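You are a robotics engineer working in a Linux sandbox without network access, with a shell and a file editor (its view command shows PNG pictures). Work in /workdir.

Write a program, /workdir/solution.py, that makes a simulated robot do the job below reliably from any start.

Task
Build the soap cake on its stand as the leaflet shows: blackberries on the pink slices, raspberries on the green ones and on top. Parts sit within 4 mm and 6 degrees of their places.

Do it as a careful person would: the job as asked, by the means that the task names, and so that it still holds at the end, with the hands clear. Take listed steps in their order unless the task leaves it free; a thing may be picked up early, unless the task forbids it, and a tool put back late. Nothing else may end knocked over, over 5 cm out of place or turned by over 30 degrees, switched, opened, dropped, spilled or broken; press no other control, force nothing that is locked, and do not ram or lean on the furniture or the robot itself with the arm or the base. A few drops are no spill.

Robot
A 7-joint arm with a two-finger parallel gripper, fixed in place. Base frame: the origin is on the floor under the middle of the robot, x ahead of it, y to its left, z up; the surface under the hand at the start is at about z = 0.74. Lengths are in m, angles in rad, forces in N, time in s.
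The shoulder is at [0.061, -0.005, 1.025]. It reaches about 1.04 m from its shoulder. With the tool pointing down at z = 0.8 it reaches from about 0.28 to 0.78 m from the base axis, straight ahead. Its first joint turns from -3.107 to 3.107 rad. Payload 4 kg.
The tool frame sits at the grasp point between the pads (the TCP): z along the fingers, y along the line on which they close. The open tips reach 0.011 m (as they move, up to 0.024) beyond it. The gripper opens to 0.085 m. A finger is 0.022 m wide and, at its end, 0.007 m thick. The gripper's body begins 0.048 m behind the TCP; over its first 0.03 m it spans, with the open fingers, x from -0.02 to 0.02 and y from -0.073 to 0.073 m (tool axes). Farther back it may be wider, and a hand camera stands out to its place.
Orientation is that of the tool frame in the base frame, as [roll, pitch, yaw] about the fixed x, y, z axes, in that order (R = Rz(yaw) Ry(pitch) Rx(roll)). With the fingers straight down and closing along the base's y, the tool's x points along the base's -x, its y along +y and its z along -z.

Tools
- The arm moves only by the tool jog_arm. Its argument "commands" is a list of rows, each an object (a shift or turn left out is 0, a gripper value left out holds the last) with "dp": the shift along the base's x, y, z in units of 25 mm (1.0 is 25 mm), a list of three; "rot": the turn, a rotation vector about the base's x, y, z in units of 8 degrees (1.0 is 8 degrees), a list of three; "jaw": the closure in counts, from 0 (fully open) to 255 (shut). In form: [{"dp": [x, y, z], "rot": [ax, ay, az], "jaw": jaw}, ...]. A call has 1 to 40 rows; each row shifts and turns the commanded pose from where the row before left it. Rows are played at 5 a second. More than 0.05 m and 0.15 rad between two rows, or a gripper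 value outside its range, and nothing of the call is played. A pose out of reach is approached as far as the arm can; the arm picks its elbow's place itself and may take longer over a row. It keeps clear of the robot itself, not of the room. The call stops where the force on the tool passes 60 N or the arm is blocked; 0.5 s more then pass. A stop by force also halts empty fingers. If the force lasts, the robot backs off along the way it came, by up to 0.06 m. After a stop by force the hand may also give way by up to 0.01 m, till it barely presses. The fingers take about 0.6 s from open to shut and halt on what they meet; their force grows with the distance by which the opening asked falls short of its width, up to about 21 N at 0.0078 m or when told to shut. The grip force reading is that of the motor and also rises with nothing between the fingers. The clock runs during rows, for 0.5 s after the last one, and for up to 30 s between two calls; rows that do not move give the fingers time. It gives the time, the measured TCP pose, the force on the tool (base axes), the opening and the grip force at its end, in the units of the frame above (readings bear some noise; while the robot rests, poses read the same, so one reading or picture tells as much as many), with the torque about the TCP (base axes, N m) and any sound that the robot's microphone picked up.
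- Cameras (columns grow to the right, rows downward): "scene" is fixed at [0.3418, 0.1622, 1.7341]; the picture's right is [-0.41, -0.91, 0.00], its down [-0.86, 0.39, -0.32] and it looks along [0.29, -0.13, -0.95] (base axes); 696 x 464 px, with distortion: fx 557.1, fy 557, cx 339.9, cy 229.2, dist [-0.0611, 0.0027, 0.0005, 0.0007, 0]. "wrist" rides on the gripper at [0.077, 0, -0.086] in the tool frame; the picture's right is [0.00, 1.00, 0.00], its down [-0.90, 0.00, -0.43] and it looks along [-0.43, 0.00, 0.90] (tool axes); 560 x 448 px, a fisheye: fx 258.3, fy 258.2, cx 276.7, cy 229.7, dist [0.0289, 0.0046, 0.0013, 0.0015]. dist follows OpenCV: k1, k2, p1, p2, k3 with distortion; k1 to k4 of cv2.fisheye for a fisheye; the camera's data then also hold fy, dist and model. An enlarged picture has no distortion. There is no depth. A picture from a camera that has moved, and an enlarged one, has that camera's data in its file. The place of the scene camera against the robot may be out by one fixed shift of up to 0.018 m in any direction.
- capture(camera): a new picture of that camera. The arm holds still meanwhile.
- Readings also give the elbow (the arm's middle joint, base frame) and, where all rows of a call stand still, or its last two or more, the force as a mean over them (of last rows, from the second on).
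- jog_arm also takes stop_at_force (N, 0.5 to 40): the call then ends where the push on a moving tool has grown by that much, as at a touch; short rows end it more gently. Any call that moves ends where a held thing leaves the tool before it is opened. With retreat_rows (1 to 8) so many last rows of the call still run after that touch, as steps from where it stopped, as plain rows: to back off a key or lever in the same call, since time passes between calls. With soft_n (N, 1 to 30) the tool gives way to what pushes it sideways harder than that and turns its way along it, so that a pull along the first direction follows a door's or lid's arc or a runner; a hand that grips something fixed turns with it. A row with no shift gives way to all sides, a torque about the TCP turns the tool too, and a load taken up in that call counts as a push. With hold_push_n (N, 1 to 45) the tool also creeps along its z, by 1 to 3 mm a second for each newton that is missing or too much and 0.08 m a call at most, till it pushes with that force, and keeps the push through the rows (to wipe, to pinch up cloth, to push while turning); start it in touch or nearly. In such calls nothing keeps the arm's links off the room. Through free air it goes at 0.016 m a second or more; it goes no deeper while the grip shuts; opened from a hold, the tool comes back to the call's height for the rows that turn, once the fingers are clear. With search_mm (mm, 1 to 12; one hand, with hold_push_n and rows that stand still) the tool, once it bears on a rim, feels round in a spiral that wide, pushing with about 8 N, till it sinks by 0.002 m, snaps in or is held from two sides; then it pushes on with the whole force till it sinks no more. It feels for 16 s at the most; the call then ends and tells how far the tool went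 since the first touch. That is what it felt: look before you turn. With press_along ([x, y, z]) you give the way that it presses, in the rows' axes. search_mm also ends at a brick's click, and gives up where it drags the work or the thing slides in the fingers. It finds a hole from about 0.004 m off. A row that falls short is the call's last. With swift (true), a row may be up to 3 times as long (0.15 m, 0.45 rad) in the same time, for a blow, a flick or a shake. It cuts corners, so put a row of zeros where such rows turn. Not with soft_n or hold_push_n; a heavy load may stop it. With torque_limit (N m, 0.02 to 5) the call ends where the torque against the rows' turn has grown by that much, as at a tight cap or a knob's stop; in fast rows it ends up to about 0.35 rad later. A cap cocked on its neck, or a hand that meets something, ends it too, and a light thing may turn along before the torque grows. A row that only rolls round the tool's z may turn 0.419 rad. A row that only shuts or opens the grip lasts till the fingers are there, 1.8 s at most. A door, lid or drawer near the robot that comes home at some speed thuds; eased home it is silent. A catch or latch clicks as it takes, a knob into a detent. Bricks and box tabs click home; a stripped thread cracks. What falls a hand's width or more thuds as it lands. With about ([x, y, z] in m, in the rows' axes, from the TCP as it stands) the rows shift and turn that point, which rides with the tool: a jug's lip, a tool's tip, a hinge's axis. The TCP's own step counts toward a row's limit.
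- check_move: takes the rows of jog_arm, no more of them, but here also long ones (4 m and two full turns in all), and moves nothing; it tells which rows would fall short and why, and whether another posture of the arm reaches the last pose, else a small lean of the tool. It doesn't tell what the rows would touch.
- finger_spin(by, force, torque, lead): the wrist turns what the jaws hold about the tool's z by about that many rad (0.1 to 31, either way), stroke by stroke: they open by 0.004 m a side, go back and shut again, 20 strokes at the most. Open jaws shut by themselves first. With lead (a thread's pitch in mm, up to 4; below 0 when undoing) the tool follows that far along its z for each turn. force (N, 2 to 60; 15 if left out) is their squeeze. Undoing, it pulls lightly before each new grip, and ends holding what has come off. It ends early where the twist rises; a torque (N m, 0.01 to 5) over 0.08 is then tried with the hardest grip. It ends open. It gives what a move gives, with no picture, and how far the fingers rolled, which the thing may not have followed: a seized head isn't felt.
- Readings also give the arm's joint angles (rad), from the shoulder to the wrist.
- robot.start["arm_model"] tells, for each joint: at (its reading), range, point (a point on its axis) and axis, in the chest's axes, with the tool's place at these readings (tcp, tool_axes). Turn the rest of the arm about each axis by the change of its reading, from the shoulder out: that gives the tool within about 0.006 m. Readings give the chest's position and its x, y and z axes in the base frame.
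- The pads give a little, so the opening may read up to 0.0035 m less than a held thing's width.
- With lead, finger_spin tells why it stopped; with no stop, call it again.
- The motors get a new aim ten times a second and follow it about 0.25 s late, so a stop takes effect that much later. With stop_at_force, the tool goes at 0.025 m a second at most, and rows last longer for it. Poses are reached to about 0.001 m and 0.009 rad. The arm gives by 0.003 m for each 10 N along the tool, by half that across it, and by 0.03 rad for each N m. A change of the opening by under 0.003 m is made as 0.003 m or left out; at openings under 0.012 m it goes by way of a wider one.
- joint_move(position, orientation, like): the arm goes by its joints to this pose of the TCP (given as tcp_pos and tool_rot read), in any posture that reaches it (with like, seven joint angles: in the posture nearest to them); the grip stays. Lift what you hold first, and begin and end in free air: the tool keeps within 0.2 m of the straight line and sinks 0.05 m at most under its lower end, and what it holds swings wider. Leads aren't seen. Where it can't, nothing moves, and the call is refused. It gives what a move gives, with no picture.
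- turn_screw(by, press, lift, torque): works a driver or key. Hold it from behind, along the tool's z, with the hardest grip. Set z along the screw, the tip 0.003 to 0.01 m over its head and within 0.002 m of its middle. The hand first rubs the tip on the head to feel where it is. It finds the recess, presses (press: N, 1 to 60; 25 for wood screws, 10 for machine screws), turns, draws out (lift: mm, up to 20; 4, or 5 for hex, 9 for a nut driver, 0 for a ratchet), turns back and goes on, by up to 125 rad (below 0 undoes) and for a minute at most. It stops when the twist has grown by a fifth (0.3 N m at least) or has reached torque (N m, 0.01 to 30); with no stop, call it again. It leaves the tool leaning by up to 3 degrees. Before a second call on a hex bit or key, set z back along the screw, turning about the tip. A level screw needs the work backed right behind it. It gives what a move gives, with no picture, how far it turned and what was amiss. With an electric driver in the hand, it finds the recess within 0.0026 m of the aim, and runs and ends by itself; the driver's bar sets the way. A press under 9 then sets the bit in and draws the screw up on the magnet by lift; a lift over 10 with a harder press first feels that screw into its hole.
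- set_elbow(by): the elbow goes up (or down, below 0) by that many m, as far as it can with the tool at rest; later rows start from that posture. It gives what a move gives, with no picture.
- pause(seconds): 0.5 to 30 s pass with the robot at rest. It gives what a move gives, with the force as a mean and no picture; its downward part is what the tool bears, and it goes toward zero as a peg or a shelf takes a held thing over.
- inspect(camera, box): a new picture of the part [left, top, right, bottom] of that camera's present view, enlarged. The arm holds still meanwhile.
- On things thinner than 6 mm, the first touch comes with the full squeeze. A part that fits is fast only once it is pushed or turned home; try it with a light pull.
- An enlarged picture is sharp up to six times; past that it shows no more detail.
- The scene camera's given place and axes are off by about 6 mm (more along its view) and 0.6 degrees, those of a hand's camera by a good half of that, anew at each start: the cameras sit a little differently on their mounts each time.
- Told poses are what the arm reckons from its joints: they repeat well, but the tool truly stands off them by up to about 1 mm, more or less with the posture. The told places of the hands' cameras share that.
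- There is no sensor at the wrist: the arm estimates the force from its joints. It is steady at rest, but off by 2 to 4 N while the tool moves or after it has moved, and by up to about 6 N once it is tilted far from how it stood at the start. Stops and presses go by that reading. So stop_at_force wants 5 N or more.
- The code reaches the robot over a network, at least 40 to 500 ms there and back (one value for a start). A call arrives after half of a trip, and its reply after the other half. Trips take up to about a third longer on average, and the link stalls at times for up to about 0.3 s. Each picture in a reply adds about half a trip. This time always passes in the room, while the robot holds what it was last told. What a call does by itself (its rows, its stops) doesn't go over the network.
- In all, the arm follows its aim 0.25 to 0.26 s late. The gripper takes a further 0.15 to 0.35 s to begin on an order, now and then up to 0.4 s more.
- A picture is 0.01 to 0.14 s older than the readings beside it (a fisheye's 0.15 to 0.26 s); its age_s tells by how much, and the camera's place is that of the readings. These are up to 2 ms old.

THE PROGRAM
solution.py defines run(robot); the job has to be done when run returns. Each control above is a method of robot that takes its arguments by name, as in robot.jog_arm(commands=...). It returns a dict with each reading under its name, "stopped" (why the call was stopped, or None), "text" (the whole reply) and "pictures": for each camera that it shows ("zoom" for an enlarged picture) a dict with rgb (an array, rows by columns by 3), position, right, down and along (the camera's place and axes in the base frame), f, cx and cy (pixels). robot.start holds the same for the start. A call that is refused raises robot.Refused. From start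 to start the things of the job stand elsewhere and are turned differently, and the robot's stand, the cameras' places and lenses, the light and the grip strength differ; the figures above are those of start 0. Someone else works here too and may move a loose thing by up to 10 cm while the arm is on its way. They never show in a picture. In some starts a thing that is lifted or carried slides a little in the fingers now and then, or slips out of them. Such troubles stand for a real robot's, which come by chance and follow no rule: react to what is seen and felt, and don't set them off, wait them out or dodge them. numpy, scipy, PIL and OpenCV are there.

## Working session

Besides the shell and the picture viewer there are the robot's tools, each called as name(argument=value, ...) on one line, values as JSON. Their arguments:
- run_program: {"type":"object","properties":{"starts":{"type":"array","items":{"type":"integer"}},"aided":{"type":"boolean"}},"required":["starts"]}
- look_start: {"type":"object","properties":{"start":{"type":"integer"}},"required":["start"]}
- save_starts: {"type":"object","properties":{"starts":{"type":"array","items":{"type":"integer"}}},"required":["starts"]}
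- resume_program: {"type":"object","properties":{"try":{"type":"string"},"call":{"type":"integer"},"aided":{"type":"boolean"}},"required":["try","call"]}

Start 0 reads:
time_s: 0.0
tcp_pos: [0.4893, -0.1473, 1.0172]
tool_rot: [3.142, 0.0, -3.14]
force: [0.0, 0.0, 0.0]
wrist_torque: [0.0, 0.0, 0.0]
grip_width: 0.0853
gripper_force: 0.1
joint angles: [0.164, 0.426, 0.749, 1.51, -0.295, 1.321, -2.527]
elbow: [0.2359, 0.0218, 1.4061]
chest position: [-0.0, -0.0001, 1.0248]
chest axes: [[1.0, 0.0004, 0.0], [-0.0004, 1.0, 0.0], [0.0, 0.0, 1.0]]
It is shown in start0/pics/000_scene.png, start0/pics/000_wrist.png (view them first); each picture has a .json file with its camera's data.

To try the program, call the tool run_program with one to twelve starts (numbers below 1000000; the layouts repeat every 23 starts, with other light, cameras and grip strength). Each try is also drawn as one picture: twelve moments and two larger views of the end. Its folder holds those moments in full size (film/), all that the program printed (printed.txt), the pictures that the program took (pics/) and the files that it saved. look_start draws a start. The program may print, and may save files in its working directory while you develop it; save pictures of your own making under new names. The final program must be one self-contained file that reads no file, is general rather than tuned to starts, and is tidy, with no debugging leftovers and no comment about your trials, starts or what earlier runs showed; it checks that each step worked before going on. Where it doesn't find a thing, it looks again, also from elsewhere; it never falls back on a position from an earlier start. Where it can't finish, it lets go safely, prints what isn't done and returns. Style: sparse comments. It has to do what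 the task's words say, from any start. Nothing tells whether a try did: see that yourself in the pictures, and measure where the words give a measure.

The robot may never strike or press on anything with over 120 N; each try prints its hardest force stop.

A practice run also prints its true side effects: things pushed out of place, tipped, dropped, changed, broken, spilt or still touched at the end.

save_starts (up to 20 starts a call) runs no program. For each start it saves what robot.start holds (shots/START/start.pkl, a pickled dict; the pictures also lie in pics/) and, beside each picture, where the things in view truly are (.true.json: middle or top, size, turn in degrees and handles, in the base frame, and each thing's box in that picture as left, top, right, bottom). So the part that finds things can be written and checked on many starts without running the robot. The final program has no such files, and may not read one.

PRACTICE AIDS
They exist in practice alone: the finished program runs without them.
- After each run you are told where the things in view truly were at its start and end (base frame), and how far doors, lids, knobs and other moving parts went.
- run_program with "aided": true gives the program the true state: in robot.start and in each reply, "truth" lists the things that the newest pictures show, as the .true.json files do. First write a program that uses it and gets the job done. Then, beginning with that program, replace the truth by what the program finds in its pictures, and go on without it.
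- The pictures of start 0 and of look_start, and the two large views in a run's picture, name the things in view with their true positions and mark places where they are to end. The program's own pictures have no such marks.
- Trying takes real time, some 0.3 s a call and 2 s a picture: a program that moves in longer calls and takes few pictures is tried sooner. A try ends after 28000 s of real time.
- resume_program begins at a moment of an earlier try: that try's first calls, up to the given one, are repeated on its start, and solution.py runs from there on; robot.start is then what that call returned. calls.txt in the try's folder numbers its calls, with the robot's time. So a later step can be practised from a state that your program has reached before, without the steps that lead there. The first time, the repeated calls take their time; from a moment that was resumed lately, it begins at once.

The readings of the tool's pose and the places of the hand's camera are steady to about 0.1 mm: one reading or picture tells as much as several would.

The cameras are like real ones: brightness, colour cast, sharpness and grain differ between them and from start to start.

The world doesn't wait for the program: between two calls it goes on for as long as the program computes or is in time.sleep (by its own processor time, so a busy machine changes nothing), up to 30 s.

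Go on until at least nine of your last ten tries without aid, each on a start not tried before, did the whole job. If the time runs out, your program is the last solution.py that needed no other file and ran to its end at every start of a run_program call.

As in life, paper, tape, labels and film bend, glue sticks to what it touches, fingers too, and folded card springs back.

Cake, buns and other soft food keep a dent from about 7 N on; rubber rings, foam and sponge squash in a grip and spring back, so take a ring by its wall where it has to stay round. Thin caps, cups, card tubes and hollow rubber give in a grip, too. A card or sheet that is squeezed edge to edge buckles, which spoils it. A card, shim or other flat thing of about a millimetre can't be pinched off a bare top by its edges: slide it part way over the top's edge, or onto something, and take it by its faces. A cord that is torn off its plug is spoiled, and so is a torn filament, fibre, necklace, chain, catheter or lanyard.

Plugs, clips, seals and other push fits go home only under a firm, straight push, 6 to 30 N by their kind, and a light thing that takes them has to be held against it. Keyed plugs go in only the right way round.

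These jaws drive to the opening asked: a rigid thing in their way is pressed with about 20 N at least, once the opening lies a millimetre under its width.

```bash
cd /workdir; ls -laR . | head -50; cat start0/pics/*.json; nproc; free -g; python3 -c "import cv2, scipy, numpy; print(cv2.__version__, scipy.__version__, numpy.__version__)"
```

```text
.:
total 16
drwxr-xr-x  4 agent agent 4096 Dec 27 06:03 .
drwxr-xr-x 22 root  root  4096 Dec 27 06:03 ..
drwxr-xr-x  2 agent agent 4096 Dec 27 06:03 pics
drwxr-xr-x  3 agent agent 4096 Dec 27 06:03 start0

./pics:
total 8
drwxr-xr-x 2 agent agent 4096 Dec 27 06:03 .
drwxr-xr-x 4 agent agent 4096 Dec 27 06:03 ..

./start0:
total 12
drwxr-xr-x 3 agent agent 4096 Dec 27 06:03 .
drwxr-xr-x 4 agent agent 4096 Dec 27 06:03 ..
drwxr-xr-x 2 agent agent 4096 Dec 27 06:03 pics

./start0/pics:
total 776
drwxr-xr-x 2 agent agent   4096 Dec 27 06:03 .
drwxr-xr-x 3 agent agent   4096 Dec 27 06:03 ..
-rw-r--r-- 1 agent agent    275 Jan  1  1970 000_scene.json
-rw-r--r-- 1 agent agent 465493 Jan  1  1970 000_scene.png
-rw-r--r-- 1 agent agent    272 Jan  1  1970 000_wrist.json
-rw-r--r-- 1 agent agent 307344 Jan  1  1970 000_wrist.png
{"position": [0.3418, 0.1622, 1.7341], "right": [-0.409, -0.9126, 0.0], "down": [-0.864, 0.3872, -0.3218], "along": [0.2937, -0.1316, -0.9468], "f": 557.1, "cx": 339.9, "cy": 229.2, "fy": 557.0, "dist": [-0.0611, 0.0027, 0.0005, 0.0007, 0], "model": "radial", "age_s": 0.022}{"position": [0.4129, -0.1478, 1.1034], "right": [-0.0012, 1.0, -0.0016], "down": [0.9035, 0.0018, 0.4286], "along": [0.4286, -0.0009, -0.9035], "f": 258.3, "cx": 276.7, "cy": 229.7, "fy": 258.2, "dist": [0.0289, 0.0046, 0.0013, 0.0015], "model": "fisheye", "age_s": 0.21}2
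               total        used        free      shared  buff/cache   available
Mem:               3           0           3           0           0           3
Swap:              0           0           0
4.12.0 1.16.1 2.3.5
```

View /workdir/start0/pics/000_scene.png

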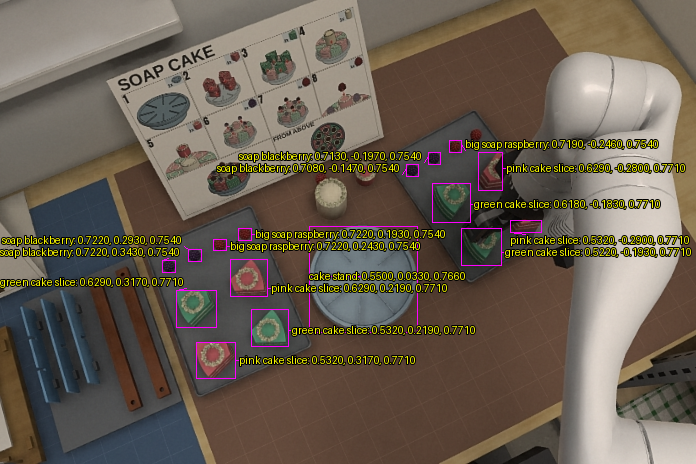

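View /workdir/start0/pics/000_wrist.png

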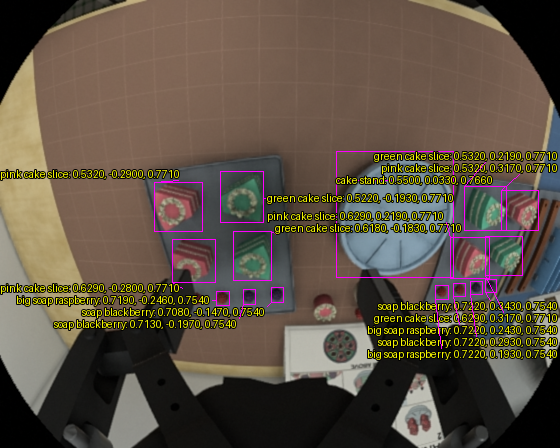

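save_starts(starts=[0,1,2,3,4,5,6,7,8,9,10,11])

```text
shots/0: start.pkl, pics/000_scene.true.json, pics/000_wrist.true.json
shots/1: start.pkl, pics/000_scene.true.json, pics/000_wrist.true.json
shots/2: start.pkl, pics/000_scene.true.json, pics/000_wrist.true.json
shots/3: start.pkl, pics/000_scene.true.json, pics/000_wrist.true.json
shots/4: start.pkl, pics/000_scene.true.json, pics/000_wrist.true.json
shots/5: start.pkl, pics/000_scene.true.json, pics/000_wrist.true.json
shots/6: start.pkl, pics/000_scene.true.json, pics/000_wrist.true.json
shots/7: start.pkl, pics/000_scene.true.json, pics/000_wrist.true.json
shots/8: start.pkl, pics/000_scene.true.json, pics/000_wrist.true.json
shots/9: start.pkl, pics/000_scene.true.json, pics/000_wrist.true.json
shots/10: start.pkl, pics/000_scene.true.json, pics/000_wrist.true.json
shots/11: start.pkl, pics/000_scene.true.json, pics/000_wrist.true.json
```

```bash
cd /workdir; cat > solution.py <<'EOF'
import numpy as np, pickle
from PIL import Image
def run(robot):
    print({k:v for k,v in robot.start.items() if k not in ('pictures',)})
    for i,b in enumerate([[100,0,390,225],[110,60,230,150],[190,30,310,120],[270,0,390,90],[130,130,250,220],[210,90,330,180],[280,70,400,160],[300,160,400,230],[300,215,430,335],[180,250,300,390],[150,215,270,290]]):
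        r=robot.inspect(camera='scene',box=b)
        print(r['text'])
        print({k:v for k,v in r['pictures']['zoom'].items() if k!='rgb'}, r['pictures']['zoom']['rgb'].shape)
EOF
```

```text
(no output)
```

run_program(starts=[0], aided=true)

```text
start 0: the program ran to its end; ended at 2 s after 11 calls; force stops 0; side effects: none; picture: runs/002_start0/film.png
truly, at the start (base frame, m): cake stand middle [0.55, 0.033, 0.766], turned -98.0 degrees; pink cake slice middle [0.532, 0.317, 0.771], turned 90.0 degrees; soap blackberry middle [0.722, 0.343, 0.754], turned -90.0 degrees; green cake slice middle [0.629, 0.317, 0.771], turned 90.0 degrees; big soap raspberry middle [0.722, 0.243, 0.754], turned -90.0 degrees; pink cake slice middle [0.532, -0.29, 0.771], turned -84.0 degrees; soap blackberry middle [0.722, 0.293, 0.754], turned -90.0 degrees; green cake slice middle [0.618, -0.183, 0.771], turned 96.0 degrees; big soap raspberry middle [0.722, 0.193, 0.754], turned -90.0 degrees; pink cake slice middle [0.629, -0.28, 0.771], turned -84.0 degrees; soap blackberry middle [0.708, -0.147, 0.754], turned -84.0 degrees; green cake slice middle [0.522, -0.193, 0.771], turned 96.0 degrees; big soap raspberry middle [0.719, -0.246, 0.754], turned -84.0 degrees; pink cake slice middle [0.629, 0.219, 0.771], turned -90.0 degrees; soap blackberry middle [0.713, -0.197, 0.754], turned -84.0 degrees; green cake slice middle [0.532, 0.219, 0.771], turned -90.0 degrees
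truly, at the end (base frame, m): cake stand middle [0.55, 0.033, 0.766], turned -98.0 degrees; pink cake slice middle [0.532, 0.317, 0.771], turned 90.0 degrees; soap blackberry middle [0.722, 0.343, 0.754], turned -90.0 degrees; green cake slice middle [0.629, 0.317, 0.771], turned 90.0 degrees; big soap raspberry middle [0.722, 0.243, 0.754], turned -90.0 degrees; pink cake slice middle [0.532, -0.29, 0.771], turned -84.0 degrees; soap blackberry middle [0.722, 0.293, 0.754], turned -90.0 degrees; green cake slice middle [0.618, -0.183, 0.771], turned 96.0 degrees; big soap raspberry middle [0.722, 0.193, 0.754], turned -90.0 degrees; pink cake slice middle [0.629, -0.28, 0.771], turned -84.0 degrees; soap blackberry middle [0.708, -0.147, 0.754], turned -84.0 degrees; green cake slice middle [0.522, -0.193, 0.771], turned 96.0 degrees; big soap raspberry middle [0.719, -0.246, 0.754], turned -84.0 degrees; pink cake slice middle [0.629, 0.219, 0.771], turned -90.0 degrees; soap blackberry middle [0.713, -0.197, 0.754], turned -84.0 degrees; green cake slice middle [0.532, 0.219, 0.771], turned -90.0 degrees
4 ,  0.3872, -0.3218]), 'along': array([ 0.2937, -0.1316, -0.9468]), 'f': 2771.3, 'cx': 800.7, 'cy': 1004.6, 'age_s': 0.015} (460, 696, 3)
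4.98 times; it has an f, cx and cy of its own
{'position': array([0.3418, 0.1622, 1.7341]), 'right': array([-0.409 , -0.9126,  0.    ]), 'down': array([-0.864 ,  0.3872, -0.3218]), 'along': array([ 0.2937, -0.1316, -0.9468]), 'f': 2776.4, 'cx': 398.4, 'cy': 1156.7, 'age_s': 0.022} (460, 696, 3)
5.04 times; it has an f, cx and cy of its own
{'position': array([0.3418, 0.1622, 1.7341]), 'right': array([-0.409 , -0.9126,  0.    ]), 'down': array([-0.864 ,  0.3872, -0.3218]), 'along': array([ 0.2937, -0.1316, -0.9468]), 'f': 2810.0, 'cx': 1110.7, 'cy': 506.3, 'age_s': 0.018} (460, 696, 3)
5.04 times; it has an f, cx and cy of its own
{'position': array([0.3418, 0.1622, 1.7341]), 'right': array([-0.409 , -0.9126,  0.    ]), 'down': array([-0.864 ,  0.3872, -0.3218]), 'along': array([ 0.2937, -0.1316, -0.9468]), 'f': 2810.0, 'cx': 703.2, 'cy': 708.0, 'age_s': 0.025} (460, 696, 3)
5.06 times; it has an f, cx and cy of its own
{'position': array([0.3418, 0.1622, 1.7341]), 'right': array([-0.409 , -0.9126,  0.    ]), 'down': array([-0.864 ,  0.3872, -0.3218]), 'along': array([ 0.2937, -0.1316, -0.9468]), 'f': 2817.9, 'cx': 347.7, 'cy': 810.4, 'age_s': 0.042} (460, 696, 3)
6.56 times; it has an f, cx and cy of its own
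{'position': array([0.3418, 0.1622, 1.7341]), 'right': array([-0.409 , -0.9126,  0.    ]), 'down': array([-0.864 ,  0.3872, -0.3218]), 'along': array([ 0.2937, -0.1316, -0.9468]), 'f': 3653.8, 'cx': 281.7, 'cy': 454.6, 'age_s': 0.015} (460, 696, 3)
3.82 times; it has an f, cx and cy of its own
{'position': array([0.3418, 0.1622, 1.7341]), 'right': array([-0.409 , -0.9126,  0.    ]), 'down': array([-0.864 ,  0.3872, -0.3218]), 'along': array([ 0.2937, -0.1316, -0.9468]), 'f': 2126.9, 'cx': 251.8, 'cy': 54.3, 'age_s': 0.022} (460, 696, 3)
3.24 times; it has an f, cx and cy of its own
{'position': array([0.3418, 0.1622, 1.7341]), 'right': array([-0.409 , -0.9126,  0.    ]), 'down': array([-0.864 ,  0.3872, -0.3218]), 'along': array([ 0.2937, -0.1316, -0.9468]), 'f': 1807.2, 'cx': 674.8, 'cy': -67.5, 'age_s': 0.029} (460, 696, 3)
5.73 times; it has an f, cx and cy of its own
{'position': array([0.3418, 0.1622, 1.7341]), 'right': array([-0.409 , -0.9126,  0.    ]), 'down': array([-0.864 ,  0.3872, -0.3218]), 'along': array([ 0.2937, -0.1316, -0.9468]), 'f': 3190.6, 'cx': 1096.9, 'cy': 95.4, 'age_s': 0.035} (460, 696, 3)
```

```bash
cd /workdir; ls -R runs | head -60; head -c 6000 runs/002_start0/printed.txt; cat shots/0/pics/000_scene.true.json
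```

```text
runs:
002_start0

runs/002_start0:
calls.txt
film
film.png
pics
printed.txt
solution.py

runs/002_start0/film:
00_0s.png
01_0s.png
02_0s.png
03_0s.png
04_0s.png
05_0s.png
06_2s.png
07_2s.png
08_2s.png
09_2s.png
10_2s.png
11_2s.png

runs/002_start0/pics:
000_scene.json
000_scene.png
000_wrist.json
000_wrist.png
001_zoom.json
001_zoom.png
002_zoom.json
002_zoom.png
003_zoom.json
003_zoom.png
004_zoom.json
004_zoom.png
005_zoom.json
005_zoom.png
006_zoom.json
006_zoom.png
007_zoom.json
007_zoom.png
008_zoom.json
008_zoom.png
009_zoom.json
009_zoom.png
010_zoom.json
010_zoom.png
011_zoom.json
011_zoom.png
{'stopped': None, 'text': 'time_s: 0.0\ntcp_pos: [0.4893, -0.1473, 1.0172]\ntool_rot: [3.142, 0.0, -3.14]\nforce: [0.0, 0.0, 0.0]\nwrist_torque: [0.0, 0.0, 0.0]\ngrip_width: 0.0853\ngripper_force: 0.1\njoint angles: [0.164, 0.426, 0.749, 1.51, -0.295, 1.321, -2.527]\nelbow: [0.2359, 0.0218, 1.4061]\nchest position: [-0.0, -0.0001, 1.0248]\nchest axes: [[1.0, 0.0004, 0.0], [-0.0004, 1.0, 0.0], [0.0, 0.0, 1.0]]', 'time_s': 0.0, 'tcp_pos': [0.4893, -0.1473, 1.0172], 'tool_rot': [3.142, 0.0, -3.14], 'force': [0.0, 0.0, 0.0], 'wrist_torque': [0.0, 0.0, 0.0], 'grip_width': 0.0853, 'gripper_force': 0.1, 'joint angles': [0.164, 0.426, 0.749, 1.51, -0.295, 1.321, -2.527], 'elbow': [0.2359, 0.0218, 1.4061], 'chest position': [-0.0, -0.0001, 1.0248], 'chest axes': [[1.0, 0.0004, 0.0], [-0.0004, 1.0, 0.0], [0.0, 0.0, 1.0]], 'truth': [{'name': 'cake stand', 'centre': [0.55, 0.033, 0.766], 'size': [0.188, 0.188, 0.052], 'yaw': -98.0, 'tilt': 0, 'foot_top_z': [0.74, 0.792]}, {'name': 'pink cake slice', 'centre': [0.532, 0.317, 0.771], 'size': [0.052, 0.06, 0.054], 'yaw': 90.0, 'tilt': 0, 'foot_top_z': [0.744, 0.798]}, {'name': 'soap blackberry', 'centre': [0.722, 0.343, 0.754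], 'size': [0.021, 0.021, 0.021], 'yaw': -90.0, 'tilt': 0, 'foot_top_z': [0.744, 0.765]}, {'name': 'green cake slice', 'centre': [0.629, 0.317, 0.771], 'size': [0.052, 0.06, 0.054], 'yaw': 90.0, 'tilt': 0, 'foot_top_z': [0.744, 0.798]}, {'name': 'big soap raspberry', 'centre': [0.722, 0.243, 0.754], 'size': [0.021, 0.021, 0.021], 'yaw': -90.0, 'tilt': 0, 'foot_top_z': [0.744, 0.765]}, {'name': 'pink cake slice', 'centre': [0.532, -0.29, 0.771], 'size': [0.052, 0.06, 0.054], 'yaw': -84.0, 'tilt': 0, 'foot_top_z': [0.744, 0.798]}, {'name': 'soap blackberry', 'centre': [0.722, 0.293, 0.754], 'size': [0.021, 0.021, 0.021], 'yaw': -90.0, 'tilt': 0, 'foot_top_z': [0.744, 0.765]}, {'name': 'green cake slice', 'centre': [0.618, -0.183, 0.771], 'size': [0.052, 0.06, 0.054], 'yaw': 96.0, 'tilt': 0, 'foot_top_z': [0.744, 0.798]}, {'name': 'big soap raspberry', 'centre': [0.722, 0.193, 0.754], 'size': [0.021, 0.021, 0.021], 'yaw': -90.0, 'tilt': 0, 'foot_top_z': [0.744, 0.765]}, {'name': 'pink cake slice', 'centre': [0.629, -0.28, 0.771], 'size': [0.052, 0.06, 0.054], 'yaw': -84.0, 'tilt': 0, 'foot_top_z': [0.744, 0.798]}, {'name': 'soap blackberry', 'centre': [0.708, -0.147, 0.754], 'size': [0.021, 0.021, 0.021], 'yaw': -84.0, 'tilt': 0, 'foot_top_z': [0.744, 0.765]}, {'name': 'green cake slice', 'centre': [0.522, -0.193, 0.771], 'size': [0.052, 0.06, 0.054], 'yaw': 96.0, 'tilt': 0, 'foot_top_z': [0.744, 0.798]}, {'name': 'big soap raspberry', 'centre': [0.719, -0.246, 0.754], 'size': [0.021, 0.021, 0.021], 'yaw': -84.0, 'tilt': 0, 'foot_top_z': [0.744, 0.765]}, {'name': 'pink cake slice', 'centre': [0.629, 0.219, 0.771], 'size': [0.052, 0.06, 0.054], 'yaw': -90.0, 'tilt': 0, 'foot_top_z': [0.744, 0.798]}, {'name': 'soap blackberry', 'centre': [0.713, -0.197, 0.754], 'size': [0.021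, 0.021, 0.021], 'yaw': -84.0, 'tilt': 0, 'foot_top_z': [0.744, 0.765]}, {'name': 'green cake slice', 'centre': [0.532, 0.219, 0.771], 'size': [0.052, 0.06, 0.054], 'yaw': -90.0, 'tilt': 0, 'foot_top_z': [0.744, 0.798]}], 'arm_model': {'at': [0.16476, 0.42569, 0.7491, 1.51023, -0.29461, 1.32139, -2.52793], 'range': [[-3.05433, 3.05433], [-2.19911, 2.19911], [-3.05433, 3.05433], [0.03491, 2.53073], [-3.05433, 3.05433], [-2.04204, 2.04204], [-3.05433, 3.05433]], 'point': [[0.06, 0.0, -0.1284], [0.0609, -0.0053, 0.0], [0.1476, 0.0027, 0.1916], [0.2365, 0.0222, 0.3814], [0.4048, -0.0887, 0.3282], [0.4889, -0.1476, 0.3021], [0.4891, -0.1475, 0.1346]], 'axis': [[0.0, 0.0, 1.0], [-0.164, 0.9865, 0.0], [-0.4074, -0.0677, -0.9108], [0.4917, 0.8241, -0.2812], [-0.7928, 0.5573, 0.2467], [0.5751, 0.8181, 0.0002], [-0.0001, -0.0001, 1.0]], 'slides': [False, False, False, False, False, False, False], 'tcp': [0.4891, -0.1474, -0.0074], 'tool_axes': [[-1.0, -0.0009, -0.0001], [-0.0009, 1.0, 0.0001], [0.0001, 0.0001, -1.0]]}}
1.99 times; it has an f, cx and cy of its own
{'position': array([0.3418, 0.1622, 1.7341]), 'right': array([-0.409 , -0.9126,  0.    ]), 'down': array([-0.864 ,  0.3872, -0.3218]), 'along': array([ 0.2937, -0.1316, -0.9468]), 'f': 1110.8, 'cx': 542.6, 'cy': 468.1, 'age_s': 0.035} (460, 696, 3)
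4.96 times; it has an f, cx and cy of its own
{'position': array([0.3418, 0.1622, 1.7341]), 'right': array([-0.409 , -0.9126,  0.    ]), 'down': array([-0.864 ,  0.3872, -0.3218]), 'along': array([ 0.2937, -0.1316, -0.9468]), 'f': 2761.2, 'cx': 1201.5, 'cy': 853.8, 'age_s': 0.042} (460, 696, 3)
4.97 times; it has an f, cx and cy of its own
{'position': array([0.3418, 0.1622, 1.7341]), 'right': array([-0.409 , -0.9126,  0.    ]), 'down': array([-0.864 ,  0.3872, -0.3218]), 'along': array([ 0.2937, -0.1316, -0.9468]), 'f': 2771.3, 'cx': 800.7, 'cy': 1004.6, 'age_s': 0.015} (460, 696, 3)
4.98 times; it has an f, cx and cy of its own
{'position': array([0.3418, 0.1622, 1.7341]), 'right': array([-0.409 , -0.9126,  0.    ]), 'down': array([-0.864 ,  0.3872, -0.3218]), 'along': array([ 0.2937, -0.1316, -0.9468]), 'f': 2776.4, 'cx': 398.4, 'cy': 1156.7, 'age_s': 0.022} (460, 696, 3)
5.04 times; it has an f, cx and cy of its own
{'position': array([0.3418, 0.1622, 1.7341]), 'right': array([-0.409 , -0.9126,  0.    ]), 'down': array([-0.864 ,  0.3872, -0.3218]), 'along': array([ 0.2937, -0.1316, -0.9468]), 'f': 2810.0, 'cx': 1110.7, 'cy': 506.3, 'age_s': 0.018} (460, 696, 3)
5.04 times; it has an f, cx and cy of its own
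{'position': array([0.3418, 0.1622, 1.7341]), 'right': array([-0.409 , -0.9126,  0.    ]), 'down': array([-0.864 ,  0.3872, -0.3218]), 'along': array([ 0.2937, -0.1316, -0.9468]), 'f': 2810.0, 'cx': 703.2, 'cy': 708.0, 'age_s': 0.025} (460, 696, 3)
5.06 times; it has an f, cx and cy of its own
{'position': array([0.3418, 0.1622, 1.7341]), 'right': array([-0.409 , -0.9126,  0.    ]), 'down': array([-0.864 ,  0.3872, -0.3218]), 'along': array([ 0.2937, -0.1316, -0.946{"time_s": 0.0, "things": [{"name": "cake stand", "centre": [0.55, 0.033, 0.766], "size": [0.188, 0.188, 0.052], "yaw": -98.0, "tilt": 0, "foot_top_z": [0.74, 0.792], "box": [309, 226, 417, 332]}, {"name": "pink cake slice", "centre": [0.532, 0.317, 0.771], "size": [0.052, 0.06, 0.054], "yaw": 90.0, "tilt": 0, "foot_top_z": [0.744, 0.798], "box": [196, 342, 235, 378]}, {"name": "soap blackberry", "centre": [0.722, 0.343, 0.754], "size": [0.021, 0.021, 0.021], "yaw": -90.0, "tilt": 0, "foot_top_z": [0.744, 0.765], "box": [162, 260, 175, 272]}, {"name": "green cake slice", "centre": [0.629, 0.317, 0.771], "size": [0.052, 0.06, 0.054], "yaw": 90.0, "tilt": 0, "foot_top_z": [0.744, 0.798], "box": [176, 290, 216, 327]}, {"name": "big soap raspberry", "centre": [0.722, 0.243, 0.754], "size": [0.021, 0.021, 0.021], "yaw": -90.0, "tilt": 0, "foot_top_z": [0.744, 0.765], "box": [213, 239, 226, 250]}, {"name": "pink cake slice", "centre": [0.532, -0.29, 0.771], "size": [0.052, 0.06, 0.054], "yaw": -84.0, "tilt": 0, "foot_top_z": [0.744, 0.798], "box": [510, 220, 541, 232]}, {"name": "soap blackberry", "centre": [0.722, 0.293, 0.754], "size": [0.021, 0.021, 0.021], "yaw": -90.0, "tilt": 0, "foot_top_z": [0.744, 0.765], "box": [188, 249, 201, 261]}, {"name": "green cake slice", "centre": [0.618, -0.183, 0.771], "size": [0.052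, 0.06, 0.054], "yaw": 96.0, "tilt": 0, "foot_top_z": [0.744, 0.798], "box": [432, 183, 470, 222]}, {"name": "big soap raspberry", "centre": [0.722, 0.193, 0.754], "size": [0.021, 0.021, 0.021], "yaw": -90.0, "tilt": 0, "foot_top_z": [0.744, 0.765], "box": [238, 228, 251, 240]}, {"name": "pink cake slice", "centre": [0.629, -0.28, 0.771], "size": [0.052, 0.06, 0.054], "yaw": -84.0, "tilt": 0, "foot_top_z": [0.744, 0.798], "box": [478, 152, 502, 190]}, {"name": "soap blackberry", "centre": [0.708, -0.147, 0.754], "size": [0.021, 0.021, 0.021], "yaw": -84.0, "tilt": 0, "foot_top_z": [0.744, 0.765], "box": [406, 164, 418, 176]}, {"name": "green cake slice", "centre": [0.522, -0.193, 0.771], "size": [0.052, 0.06, 0.054], "yaw": 96.0, "tilt": 0, "foot_top_z": [0.744, 0.798], "box": [461, 228, 501, 265]}, {"name": "big soap raspberry", "centre": [0.719, -0.246, 0.754], "size": [0.021, 0.021, 0.021], "yaw": -84.0, "tilt": 0, "foot_top_z": [0.744, 0.765], "box": [449, 140, 461, 152]}, {"name": "pink cake slice", "centre": [0.629, 0.219, 0.771], "size": [0.052, 0.06, 0.054], "yaw": -90.0, "tilt": 0, "foot_top_z": [0.744, 0.798], "box": [230, 259, 267, 296]}, {"name": "soap blackberry", "centre": [0.713, -0.197, 0.754], "size": [0.021, 0.021, 0.021], "yaw": -84.0, "tilt": 0, "foot_top_z": [0.744, 0.765], "box": [428, 152, 440, 164]}, {"name": "green cake slice", "centre": [0.532, 0.219, 0.771], "size": [0.052, 0.06, 0.054], "yaw": -90.0, "tilt": 0, "foot_top_z": [0.744, 0.798], "box": [251, 309, 288, 346]}]}
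```

View /workdir/runs/002_start0/pics/001_zoom.png

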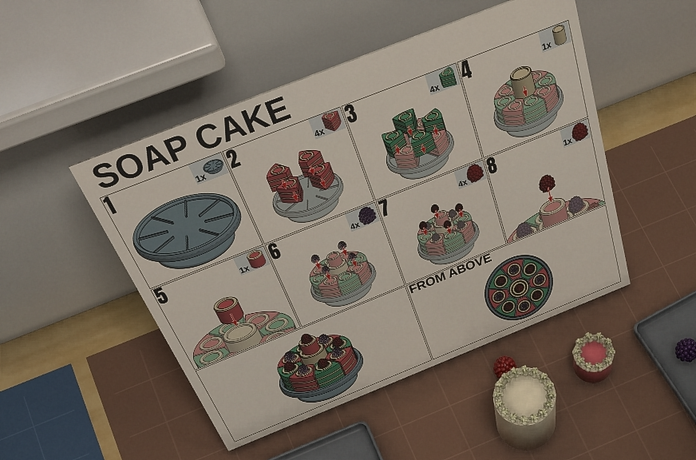

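```bash
cd /workdir; mkdir -p tmp; cat > mont.py <<'EOF'
import sys
from PIL import Image
def mont(files,out,cols=2,scale=1.0):
    ims=[Image.open(f).convert('RGB') for f in files]
    ims=[i.resize((int(i.width*scale),int(i.height*scale)),Image.LANCZOS) for i in ims]
    w=max(i.width for i in ims);h=max(i.height for i in ims)
    rows=(len(ims)+cols-1)//cols
    M=Image.new('RGB',(w*cols,h*rows))
    for k,i in enumerate(ims): M.paste(i,(w*(k%cols),h*(k//cols)))
    M.save(out)
if __name__=='__main__':
    mont(sys.argv[4:],sys.argv[1],int(sys.argv[2]),float(sys.argv[3]))
EOF
python3 mont.py tmp/a.png 2 1 runs/002_start0/pics/00[2-7]_zoom.png; python3 mont.py tmp/b.png 2 1 runs/002_start0/pics/0{08,09,10,11}_zoom.png
```

```text
(no output)
```

View /workdir/tmp/a.png

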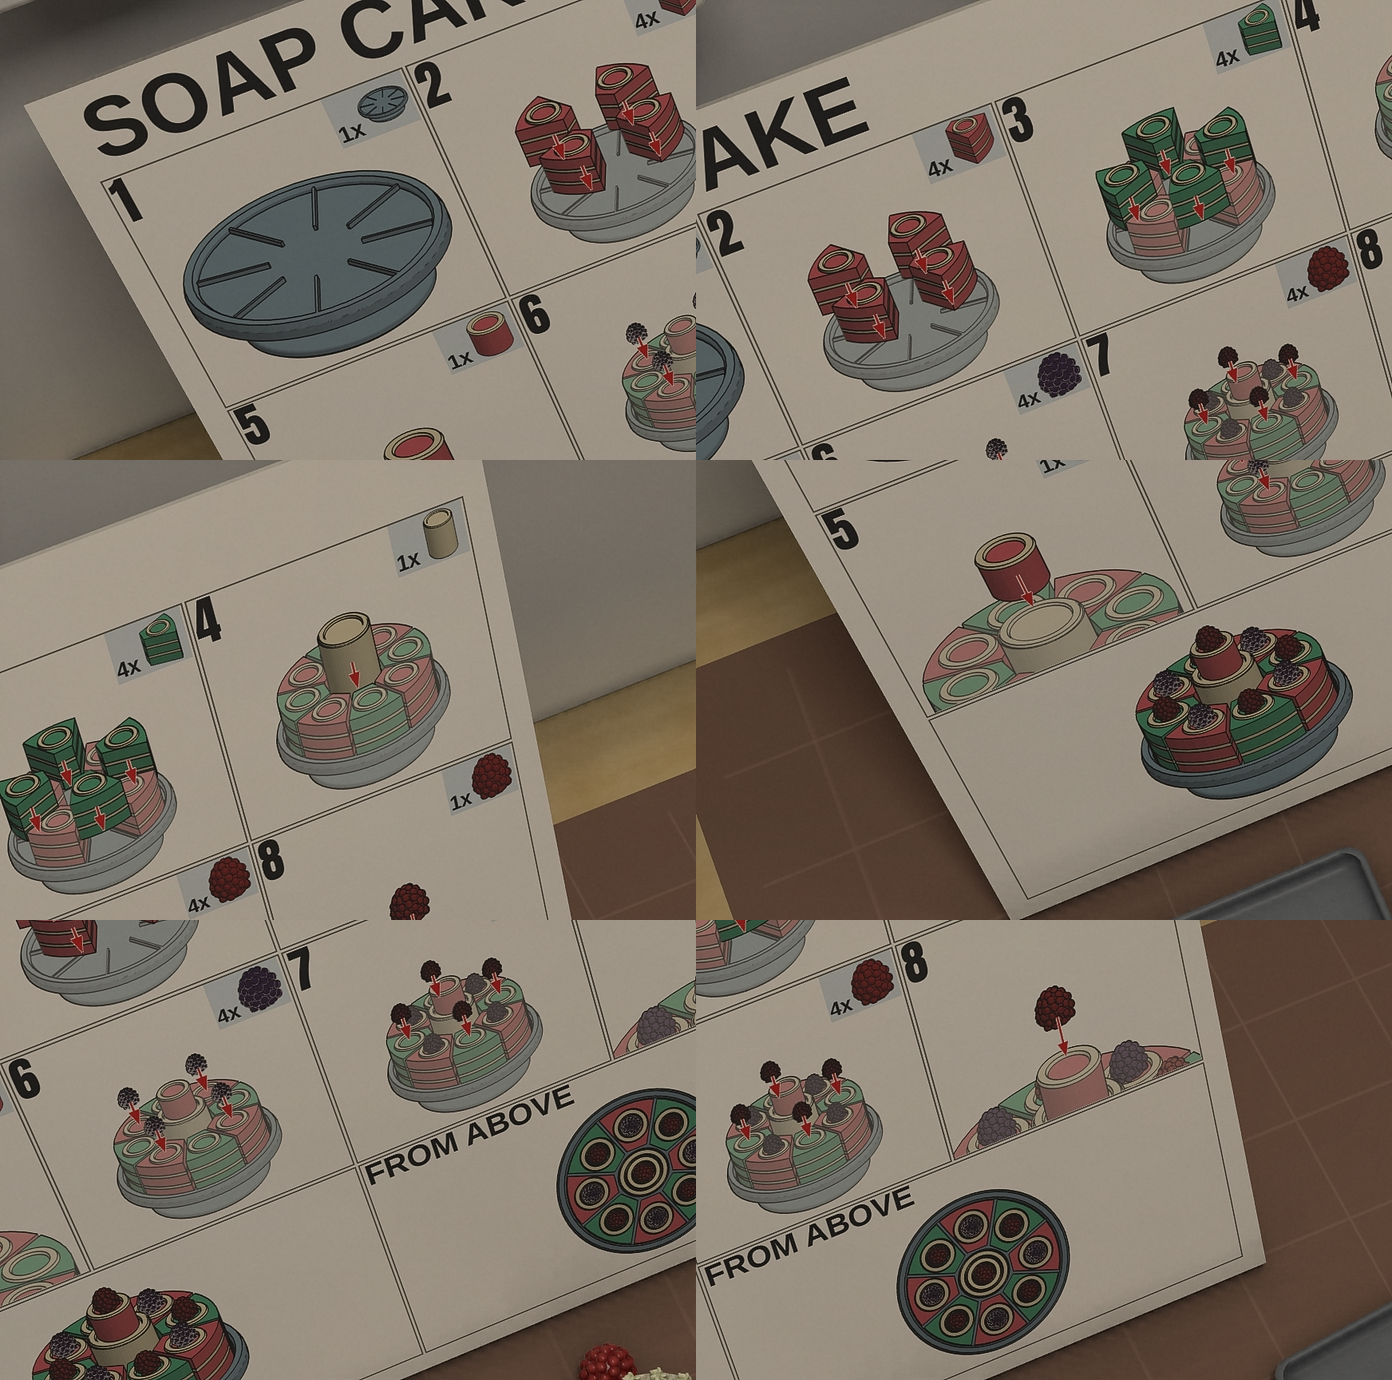

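View /workdir/tmp/b.png

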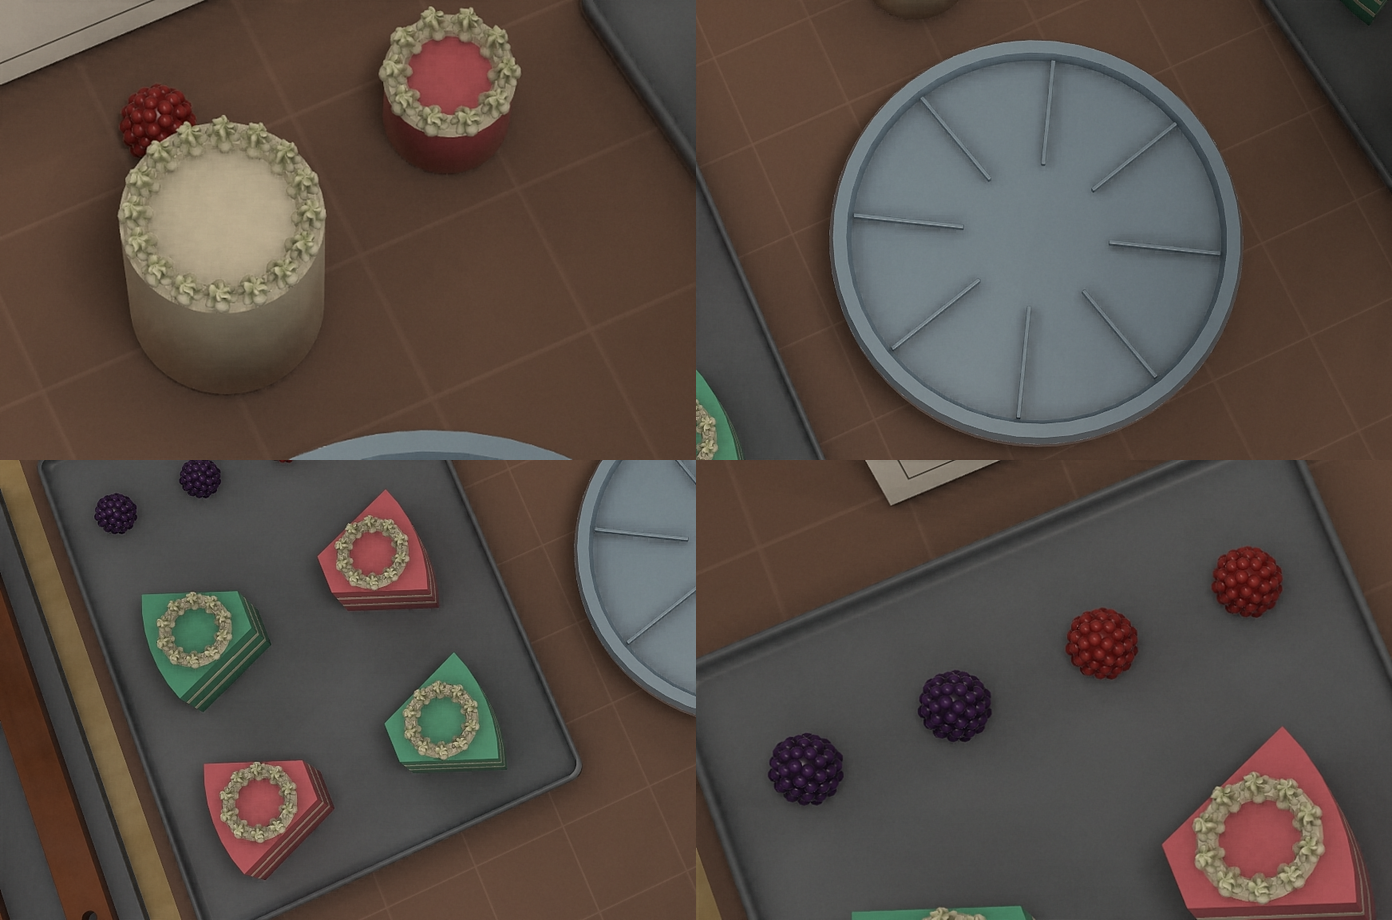

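```bash
cd /workdir; ls shots/1 shots/1/pics; python3 mont.py tmp/a.png 3 0.9 shots/{0,1,2,3,4,5,6,7,8,9,10,11}/pics/000_scene.png; python3 mont.py tmp/b.png 4 0.9 shots/{0,1,2,3,4,5,6,7,8,9,10,11}/pics/000_wrist.png
python3 - <<'EOF'
import json,pickle
for s in range(12):
    st=pickle.load(open(f'shots/{s}/start.pkl','rb'))
    print(s, st['tcp_pos'], st['tool_rot'], st['joint angles'], st['chest position'], st['pictures']['scene']['position'], st['pictures']['scene']['f'], st['pictures']['wrist']['f'], list(st['pictures']['wrist'].keys()))
    seen={}
    for c in ('scene','wrist'):
        for t in json.load(open(f'shots/{s}/pics/000_{c}.true.json'))['things']:
            seen[(t['name'],tuple(t['centre']))]=t
    if s<4:
      for k,t in sorted(seen.items()):
        print('   ',t['name'],t['centre'],t['size'],t['yaw'],t['foot_top_z'])
    else:
      print('    ',len(seen),[ (t['centre'],t['yaw']) for t in seen.values() if t['name']=='cake stand'], set(k[0] for k in seen))
EOF
```

```text
shots/1:
pics
start.pkl

shots/1/pics:
000_scene.json
000_scene.png
000_scene.true.json
000_wrist.json
000_wrist.png
000_wrist.true.json
0 [0.4893, -0.1473, 1.0172] [3.142, 0.0, -3.14] [0.164, 0.426, 0.749, 1.51, -0.295, 1.321, -2.527] [-0.0, -0.0001, 1.0248] [0.3418 0.1622 1.7341] 557.1 258.3 ['position', 'right', 'down', 'along', 'f', 'cx', 'cy', 'fy', 'dist', 'model', 'age_s', 'rgb']
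    big soap raspberry [0.719, -0.246, 0.754] [0.021, 0.021, 0.021] -84.0 [0.744, 0.765]
    big soap raspberry [0.722, 0.193, 0.754] [0.021, 0.021, 0.021] -90.0 [0.744, 0.765]
    big soap raspberry [0.722, 0.243, 0.754] [0.021, 0.021, 0.021] -90.0 [0.744, 0.765]
    cake stand [0.55, 0.033, 0.766] [0.188, 0.188, 0.052] -98.0 [0.74, 0.792]
    green cake slice [0.522, -0.193, 0.771] [0.052, 0.06, 0.054] 96.0 [0.744, 0.798]
    green cake slice [0.532, 0.219, 0.771] [0.052, 0.06, 0.054] -90.0 [0.744, 0.798]
    green cake slice [0.618, -0.183, 0.771] [0.052, 0.06, 0.054] 96.0 [0.744, 0.798]
    green cake slice [0.629, 0.317, 0.771] [0.052, 0.06, 0.054] 90.0 [0.744, 0.798]
    pink cake slice [0.532, -0.29, 0.771] [0.052, 0.06, 0.054] -84.0 [0.744, 0.798]
    pink cake slice [0.532, 0.317, 0.771] [0.052, 0.06, 0.054] 90.0 [0.744, 0.798]
    pink cake slice [0.629, -0.28, 0.771] [0.052, 0.06, 0.054] -84.0 [0.744, 0.798]
    pink cake slice [0.629, 0.219, 0.771] [0.052, 0.06, 0.054] -90.0 [0.744, 0.798]
    soap blackberry [0.708, -0.147, 0.754] [0.021, 0.021, 0.021] -84.0 [0.744, 0.765]
    soap blackberry [0.713, -0.197, 0.754] [0.021, 0.021, 0.021] -84.0 [0.744, 0.765]
    soap blackberry [0.722, 0.293, 0.754] [0.021, 0.021, 0.021] -90.0 [0.744, 0.765]
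    soap blackberry [0.722, 0.343, 0.754] [0.021, 0.021, 0.021] -90.0 [0.744, 0.765]
1 [0.3424, -0.3072, 1.0459] [-3.14, 0.0, -3.14] [-0.826, 0.269, 0.007, 1.543, -0.002, 1.328, -2.307] [-0.0, 0.0, 1.0247] [0.3872 0.0913 1.7589] 536.4 258.3 ['position', 'right', 'down', 'along', 'f', 'cx', 'cy', 'fy', 'dist', 'model', 'age_s', 'rgb']
    big soap raspberry [0.603, -0.288, 0.754] [0.021, 0.021, 0.021] -105.0 [0.744, 0.765]
    big soap raspberry [0.724, 0.19, 0.754] [0.021, 0.021, 0.021] -90.0 [0.744, 0.765]
    big soap raspberry [0.724, 0.24, 0.754] [0.021, 0.021, 0.021] -90.0 [0.744, 0.765]
    cake stand [0.56, 0.041, 0.766] [0.188, 0.188, 0.052] -91.0 [0.74, 0.792]
    green cake slice [0.438, -0.169, 0.771] [0.052, 0.06, 0.054] 75.0 [0.744, 0.798]
    green cake slice [0.531, -0.193, 0.771] [0.052, 0.06, 0.054] 75.0 [0.744, 0.798]
    green cake slice [0.534, 0.216, 0.771] [0.052, 0.06, 0.054] -90.0 [0.744, 0.798]
    green cake slice [0.631, 0.314, 0.771] [0.052, 0.06, 0.054] 90.0 [0.744, 0.798]
    pink cake slice [0.413, -0.263, 0.771] [0.052, 0.06, 0.054] -105.0 [0.744, 0.798]
    pink cake slice [0.507, -0.288, 0.771] [0.052, 0.06, 0.054] -105.0 [0.744, 0.798]
    pink cake slice [0.534, 0.314, 0.771] [0.052, 0.06, 0.054] 90.0 [0.744, 0.798]
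    pink cake slice [0.631, 0.216, 0.771] [0.052, 0.06, 0.054] -90.0 [0.744, 0.798]
    soap blackberry [0.615, -0.24, 0.754] [0.021, 0.021, 0.021] -105.0 [0.744, 0.765]
    soap blackberry [0.628, -0.192, 0.754] [0.021, 0.021, 0.021] -105.0 [0.744, 0.765]
    soap blackberry [0.724, 0.29, 0.754] [0.021, 0.021, 0.021] -90.0 [0.744, 0.765]
    soap blackberry [0.724, 0.34, 0.754] [0.021, 0.021, 0.021] -90.0 [0.744, 0.765]
2 [0.4857, 0.182, 1.0232] [3.141, 0.0, 3.141] [-0.042, 0.478, -0.705, 1.428, 0.311, 1.347, 2.466] [0.0001, -0.0001, 1.0249] [ 0.4066 -0.1204  1.7273] 527.3 258.3 ['position', 'right', 'down', 'along', 'f', 'cx', 'cy', 'fy', 'dist', 'model', 'age_s', 'rgb']
    big soap raspberry [0.664, -0.259, 0.754] [0.021, 0.021, 0.021] -89.0 [0.744, 0.765]
    big soap raspberry [0.694, 0.199, 0.754] [0.021, 0.021, 0.021] -90.0 [0.744, 0.765]
    big soap raspberry [0.694, 0.249, 0.754] [0.021, 0.021, 0.021] -90.0 [0.744, 0.765]
    cake stand [0.598, 0.02, 0.766] [0.188, 0.188, 0.052] -90.0 [0.74, 0.792]
    green cake slice [0.473, -0.189, 0.771] [0.052, 0.06, 0.054] 91.0 [0.744, 0.798]
    green cake slice [0.504, 0.225, 0.771] [0.052, 0.06, 0.054] -90.0 [0.744, 0.798]
    green cake slice [0.57, -0.187, 0.771] [0.052, 0.06, 0.054] 91.0 [0.744, 0.798]
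    green cake slice [0.601, 0.323, 0.771] [0.052, 0.06, 0.054] 90.0 [0.744, 0.798]
    pink cake slice [0.475, -0.286, 0.771] [0.052, 0.06, 0.054] -89.0 [0.744, 0.798]
    pink cake slice [0.504, 0.323, 0.771] [0.052, 0.06, 0.054] 90.0 [0.744, 0.798]
    pink cake slice [0.572, -0.284, 0.771] [0.052, 0.06, 0.054] -89.0 [0.744, 0.798]
    pink cake slice [0.601, 0.225, 0.771] [0.052, 0.06, 0.054] -90.0 [0.744, 0.798]
    soap blackberry [0.662, -0.159, 0.754] [0.021, 0.021, 0.021] -89.0 [0.744, 0.765]
    soap blackberry [0.663, -0.209, 0.754] [0.021, 0.021, 0.021] -89.0 [0.744, 0.765]
    soap blackberry [0.694, 0.299, 0.754] [0.021, 0.021, 0.021] -90.0 [0.744, 0.765]
    soap blackberry [0.694, 0.349, 0.754] [0.021, 0.021, 0.021] -90.0 [0.744, 0.765]
3 [0.4681, -0.2761, 1.0496] [-3.141, 0.0, -3.14] [-0.288, 0.468, 0.517, 1.283, -0.227, 1.449, -2.354] [-0.0, -0.0001, 1.0249] [0.35   0.1109 1.7884] 589.0 258.3 ['position', 'right', 'down', 'along', 'f', 'cx', 'cy', 'fy', 'dist', 'model', 'age_s', 'rgb']
    big soap raspberry [0.667, 0.28, 0.754] [0.021, 0.021, 0.021] -95.0 [0.744, 0.765]
    big soap raspberry [0.671, 0.329, 0.754] [0.021, 0.021, 0.021] -95.0 [0.744, 0.765]
    big soap raspberry [0.708, -0.127, 0.754] [0.021, 0.021, 0.021] -92.0 [0.744, 0.765]
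    cake stand [0.594, 0.13, 0.766] [0.188, 0.188, 0.052] -90.0 [0.74, 0.792]
    green cake slice [0.48, 0.323, 0.771] [0.052, 0.06, 0.054] -95.0 [0.744, 0.798]
    green cake slice [0.522, -0.045, 0.771] [0.052, 0.06, 0.054] 88.0 [0.744, 0.798]
    green cake slice [0.585, 0.411, 0.771] [0.052, 0.06, 0.054] 85.0 [0.744, 0.798]
    green cake slice [0.618, -0.049, 0.771] [0.052, 0.06, 0.054] 88.0 [0.744, 0.798]
    pink cake slice [0.489, 0.42, 0.771] [0.052, 0.06, 0.054] 85.0 [0.744, 0.798]
    pink cake slice [0.518, -0.143, 0.771] [0.052, 0.06, 0.054] -92.0 [0.744, 0.798]
    pink cake slice [0.576, 0.314, 0.771] [0.052, 0.06, 0.054] -95.0 [0.744, 0.798]
    pink cake slice [0.615, -0.147, 0.771] [0.052, 0.06, 0.054] -92.0 [0.744, 0.798]
    soap blackberry [0.676, 0.379, 0.754] [0.021, 0.021, 0.021] -95.0 [0.744, 0.765]
    soap blackberry [0.68, 0.429, 0.754] [0.021, 0.021, 0.021] -95.0 [0.744, 0.765]
    soap blackberry [0.71, -0.077, 0.754] [0.021, 0.021, 0.021] -92.0 [0.744, 0.765]
    soap blackberry [0.712, -0.027, 0.754] [0.021, 0.021, 0.021] -92.0 [0.744, 0.765]
4 [0.5085, -0.1349, 1.0561] [3.142, 0.002, -3.14] [0.187, 0.44, 0.768, 1.365, -0.302, 1.454, -2.574] [-0.0, 0.0, 1.0248] [0.1904 0.6735 1.3486] 564.2 258.3 ['position', 'right', 'down', 'along', 'f', 'cx', 'cy', 'fy', 'dist', 'model', 'age_s', 'rgb']
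     16 [([0.558, 0.027, 0.766], -93.0)] {'big soap raspberry', 'pink cake slice', 'cake stand', 'green cake slice', 'soap blackberry'}
5 [0.3937, -0.2378, 1.1079] [-3.142, 0.0, -3.14] [-0.321, 0.232, 0.401, 1.407, -0.091, 1.52, -2.424] [-0.0001, 0.0001, 1.0248] [0.3799 0.1063 1.7617] 589.0 258.3 ['position', 'right', 'down', 'along', 'f', 'cx', 'cy', 'fy', 'dist', 'model', 'age_s', 'rgb']
     16 [([0.573, 0.144, 0.766], -88.0)] {'big soap raspberry', 'pink cake slice', 'cake stand', 'green cake slice', 'soap blackberry'}
6 [0.4161, 0.053, 1.0756] [-3.142, 0.0, 3.142] [-0.85, 0.48, -1.508, 1.606, 0.48, 1.511, 2.461] [-0.0001, -0.0001, 1.0247] [0.3306 0.0418 1.7169] 589.0 258.3 ['position', 'right', 'down', 'along', 'f', 'cx', 'cy', 'fy', 'dist', 'model', 'age_s', 'rgb']
     16 [([0.605, 0.03, 0.766], -90.0)] {'big soap raspberry', 'pink cake slice', 'cake stand', 'green cake slice', 'soap blackberry'}
7 [0.4807, 0.2532, 1.0083] [-3.141, 0.0, 3.142] [0.265, 0.506, -0.449, 1.365, 0.218, 1.321, 2.421] [0.0, -0.0002, 1.0248] [ 0.3279 -0.1096  1.7542] 528.0 258.3 ['position', 'right', 'down', 'along', 'f', 'cx', 'cy', 'fy', 'dist', 'model', 'age_s', 'rgb']
     16 [([0.547, 0.036, 0.766], -95.0)] {'big soap raspberry', 'pink cake slice', 'cake stand', 'green cake slice', 'soap blackberry'}
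8 [0.4085, 0.3019, 1.044] [3.14, 0.0, 3.141] [0.653, 0.375, -0.084, 1.4, 0.028, 1.367, 2.405] [0.0, 0.0, 1.0248] [ 0.3231 -0.0603  1.7262] 555.0 258.3 ['position', 'right', 'down', 'along', 'f', 'cx', 'cy', 'fy', 'dist', 'model', 'age_s', 'rgb']
     16 [([0.628, -0.012, 0.766], -96.0)] {'big soap raspberry', 'pink cake slice', 'cake stand', 'green cake slice', 'soap blackberry'}
9 [0.3577, -0.3269, 1.0428] [-3.14, 0.0, 3.141] [-0.84, 0.328, -0.005, 1.47, 0.002, 1.342, -2.309] [-0.0001, -0.0002, 1.0249] [ 0.3487 -0.052   1.7405] 589.0 258.3 ['position', 'right', 'down', 'along', 'f', 'cx', 'cy', 'fy', 'dist', 'model', 'age_s', 'rgb']
     16 [([0.599, 0.024, 0.766], -87.0)] {'big soap raspberry', 'pink cake slice', 'cake stand', 'green cake slice', 'soap blackberry'}
10 [0.4361, -0.3241, 1.0484] [-3.142, 0.002, -3.141] [-0.541, 0.457, 0.286, 1.267, -0.127, 1.433, -2.325] [-0.0, -0.0, 1.0249] [ 0.2884 -0.0128  1.7431] 589.0 258.3 ['position', 'right', 'down', 'along', 'f', 'cx', 'cy', 'fy', 'dist', 'model', 'age_s', 'rgb']
     16 [([0.555, 0.025, 0.766], 88.0)] {'big soap raspberry', 'pink cake slice', 'cake stand', 'green cake slice', 'soap blackberry'}
11 [0.3531, 0.2941, 1.0649] [-3.142, 0.0, -3.14] [0.738, 0.258, -0.059, 1.497, 0.016, 1.388, 2.344] [0.0003, -0.0, 1.0247] [0.3419 0.1128 1.734 ] 589.0 258.3 ['position', 'right', 'down', 'along', 'f', 'cx', 'cy', 'fy', 'dist', 'model', 'age_s', 'rgb']
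     16 [([0.585, 0.033, 0.766], -97.0)] {'big soap raspberry', 'pink cake slice', 'cake stand', 'green cake slice', 'soap blackberry'}
```

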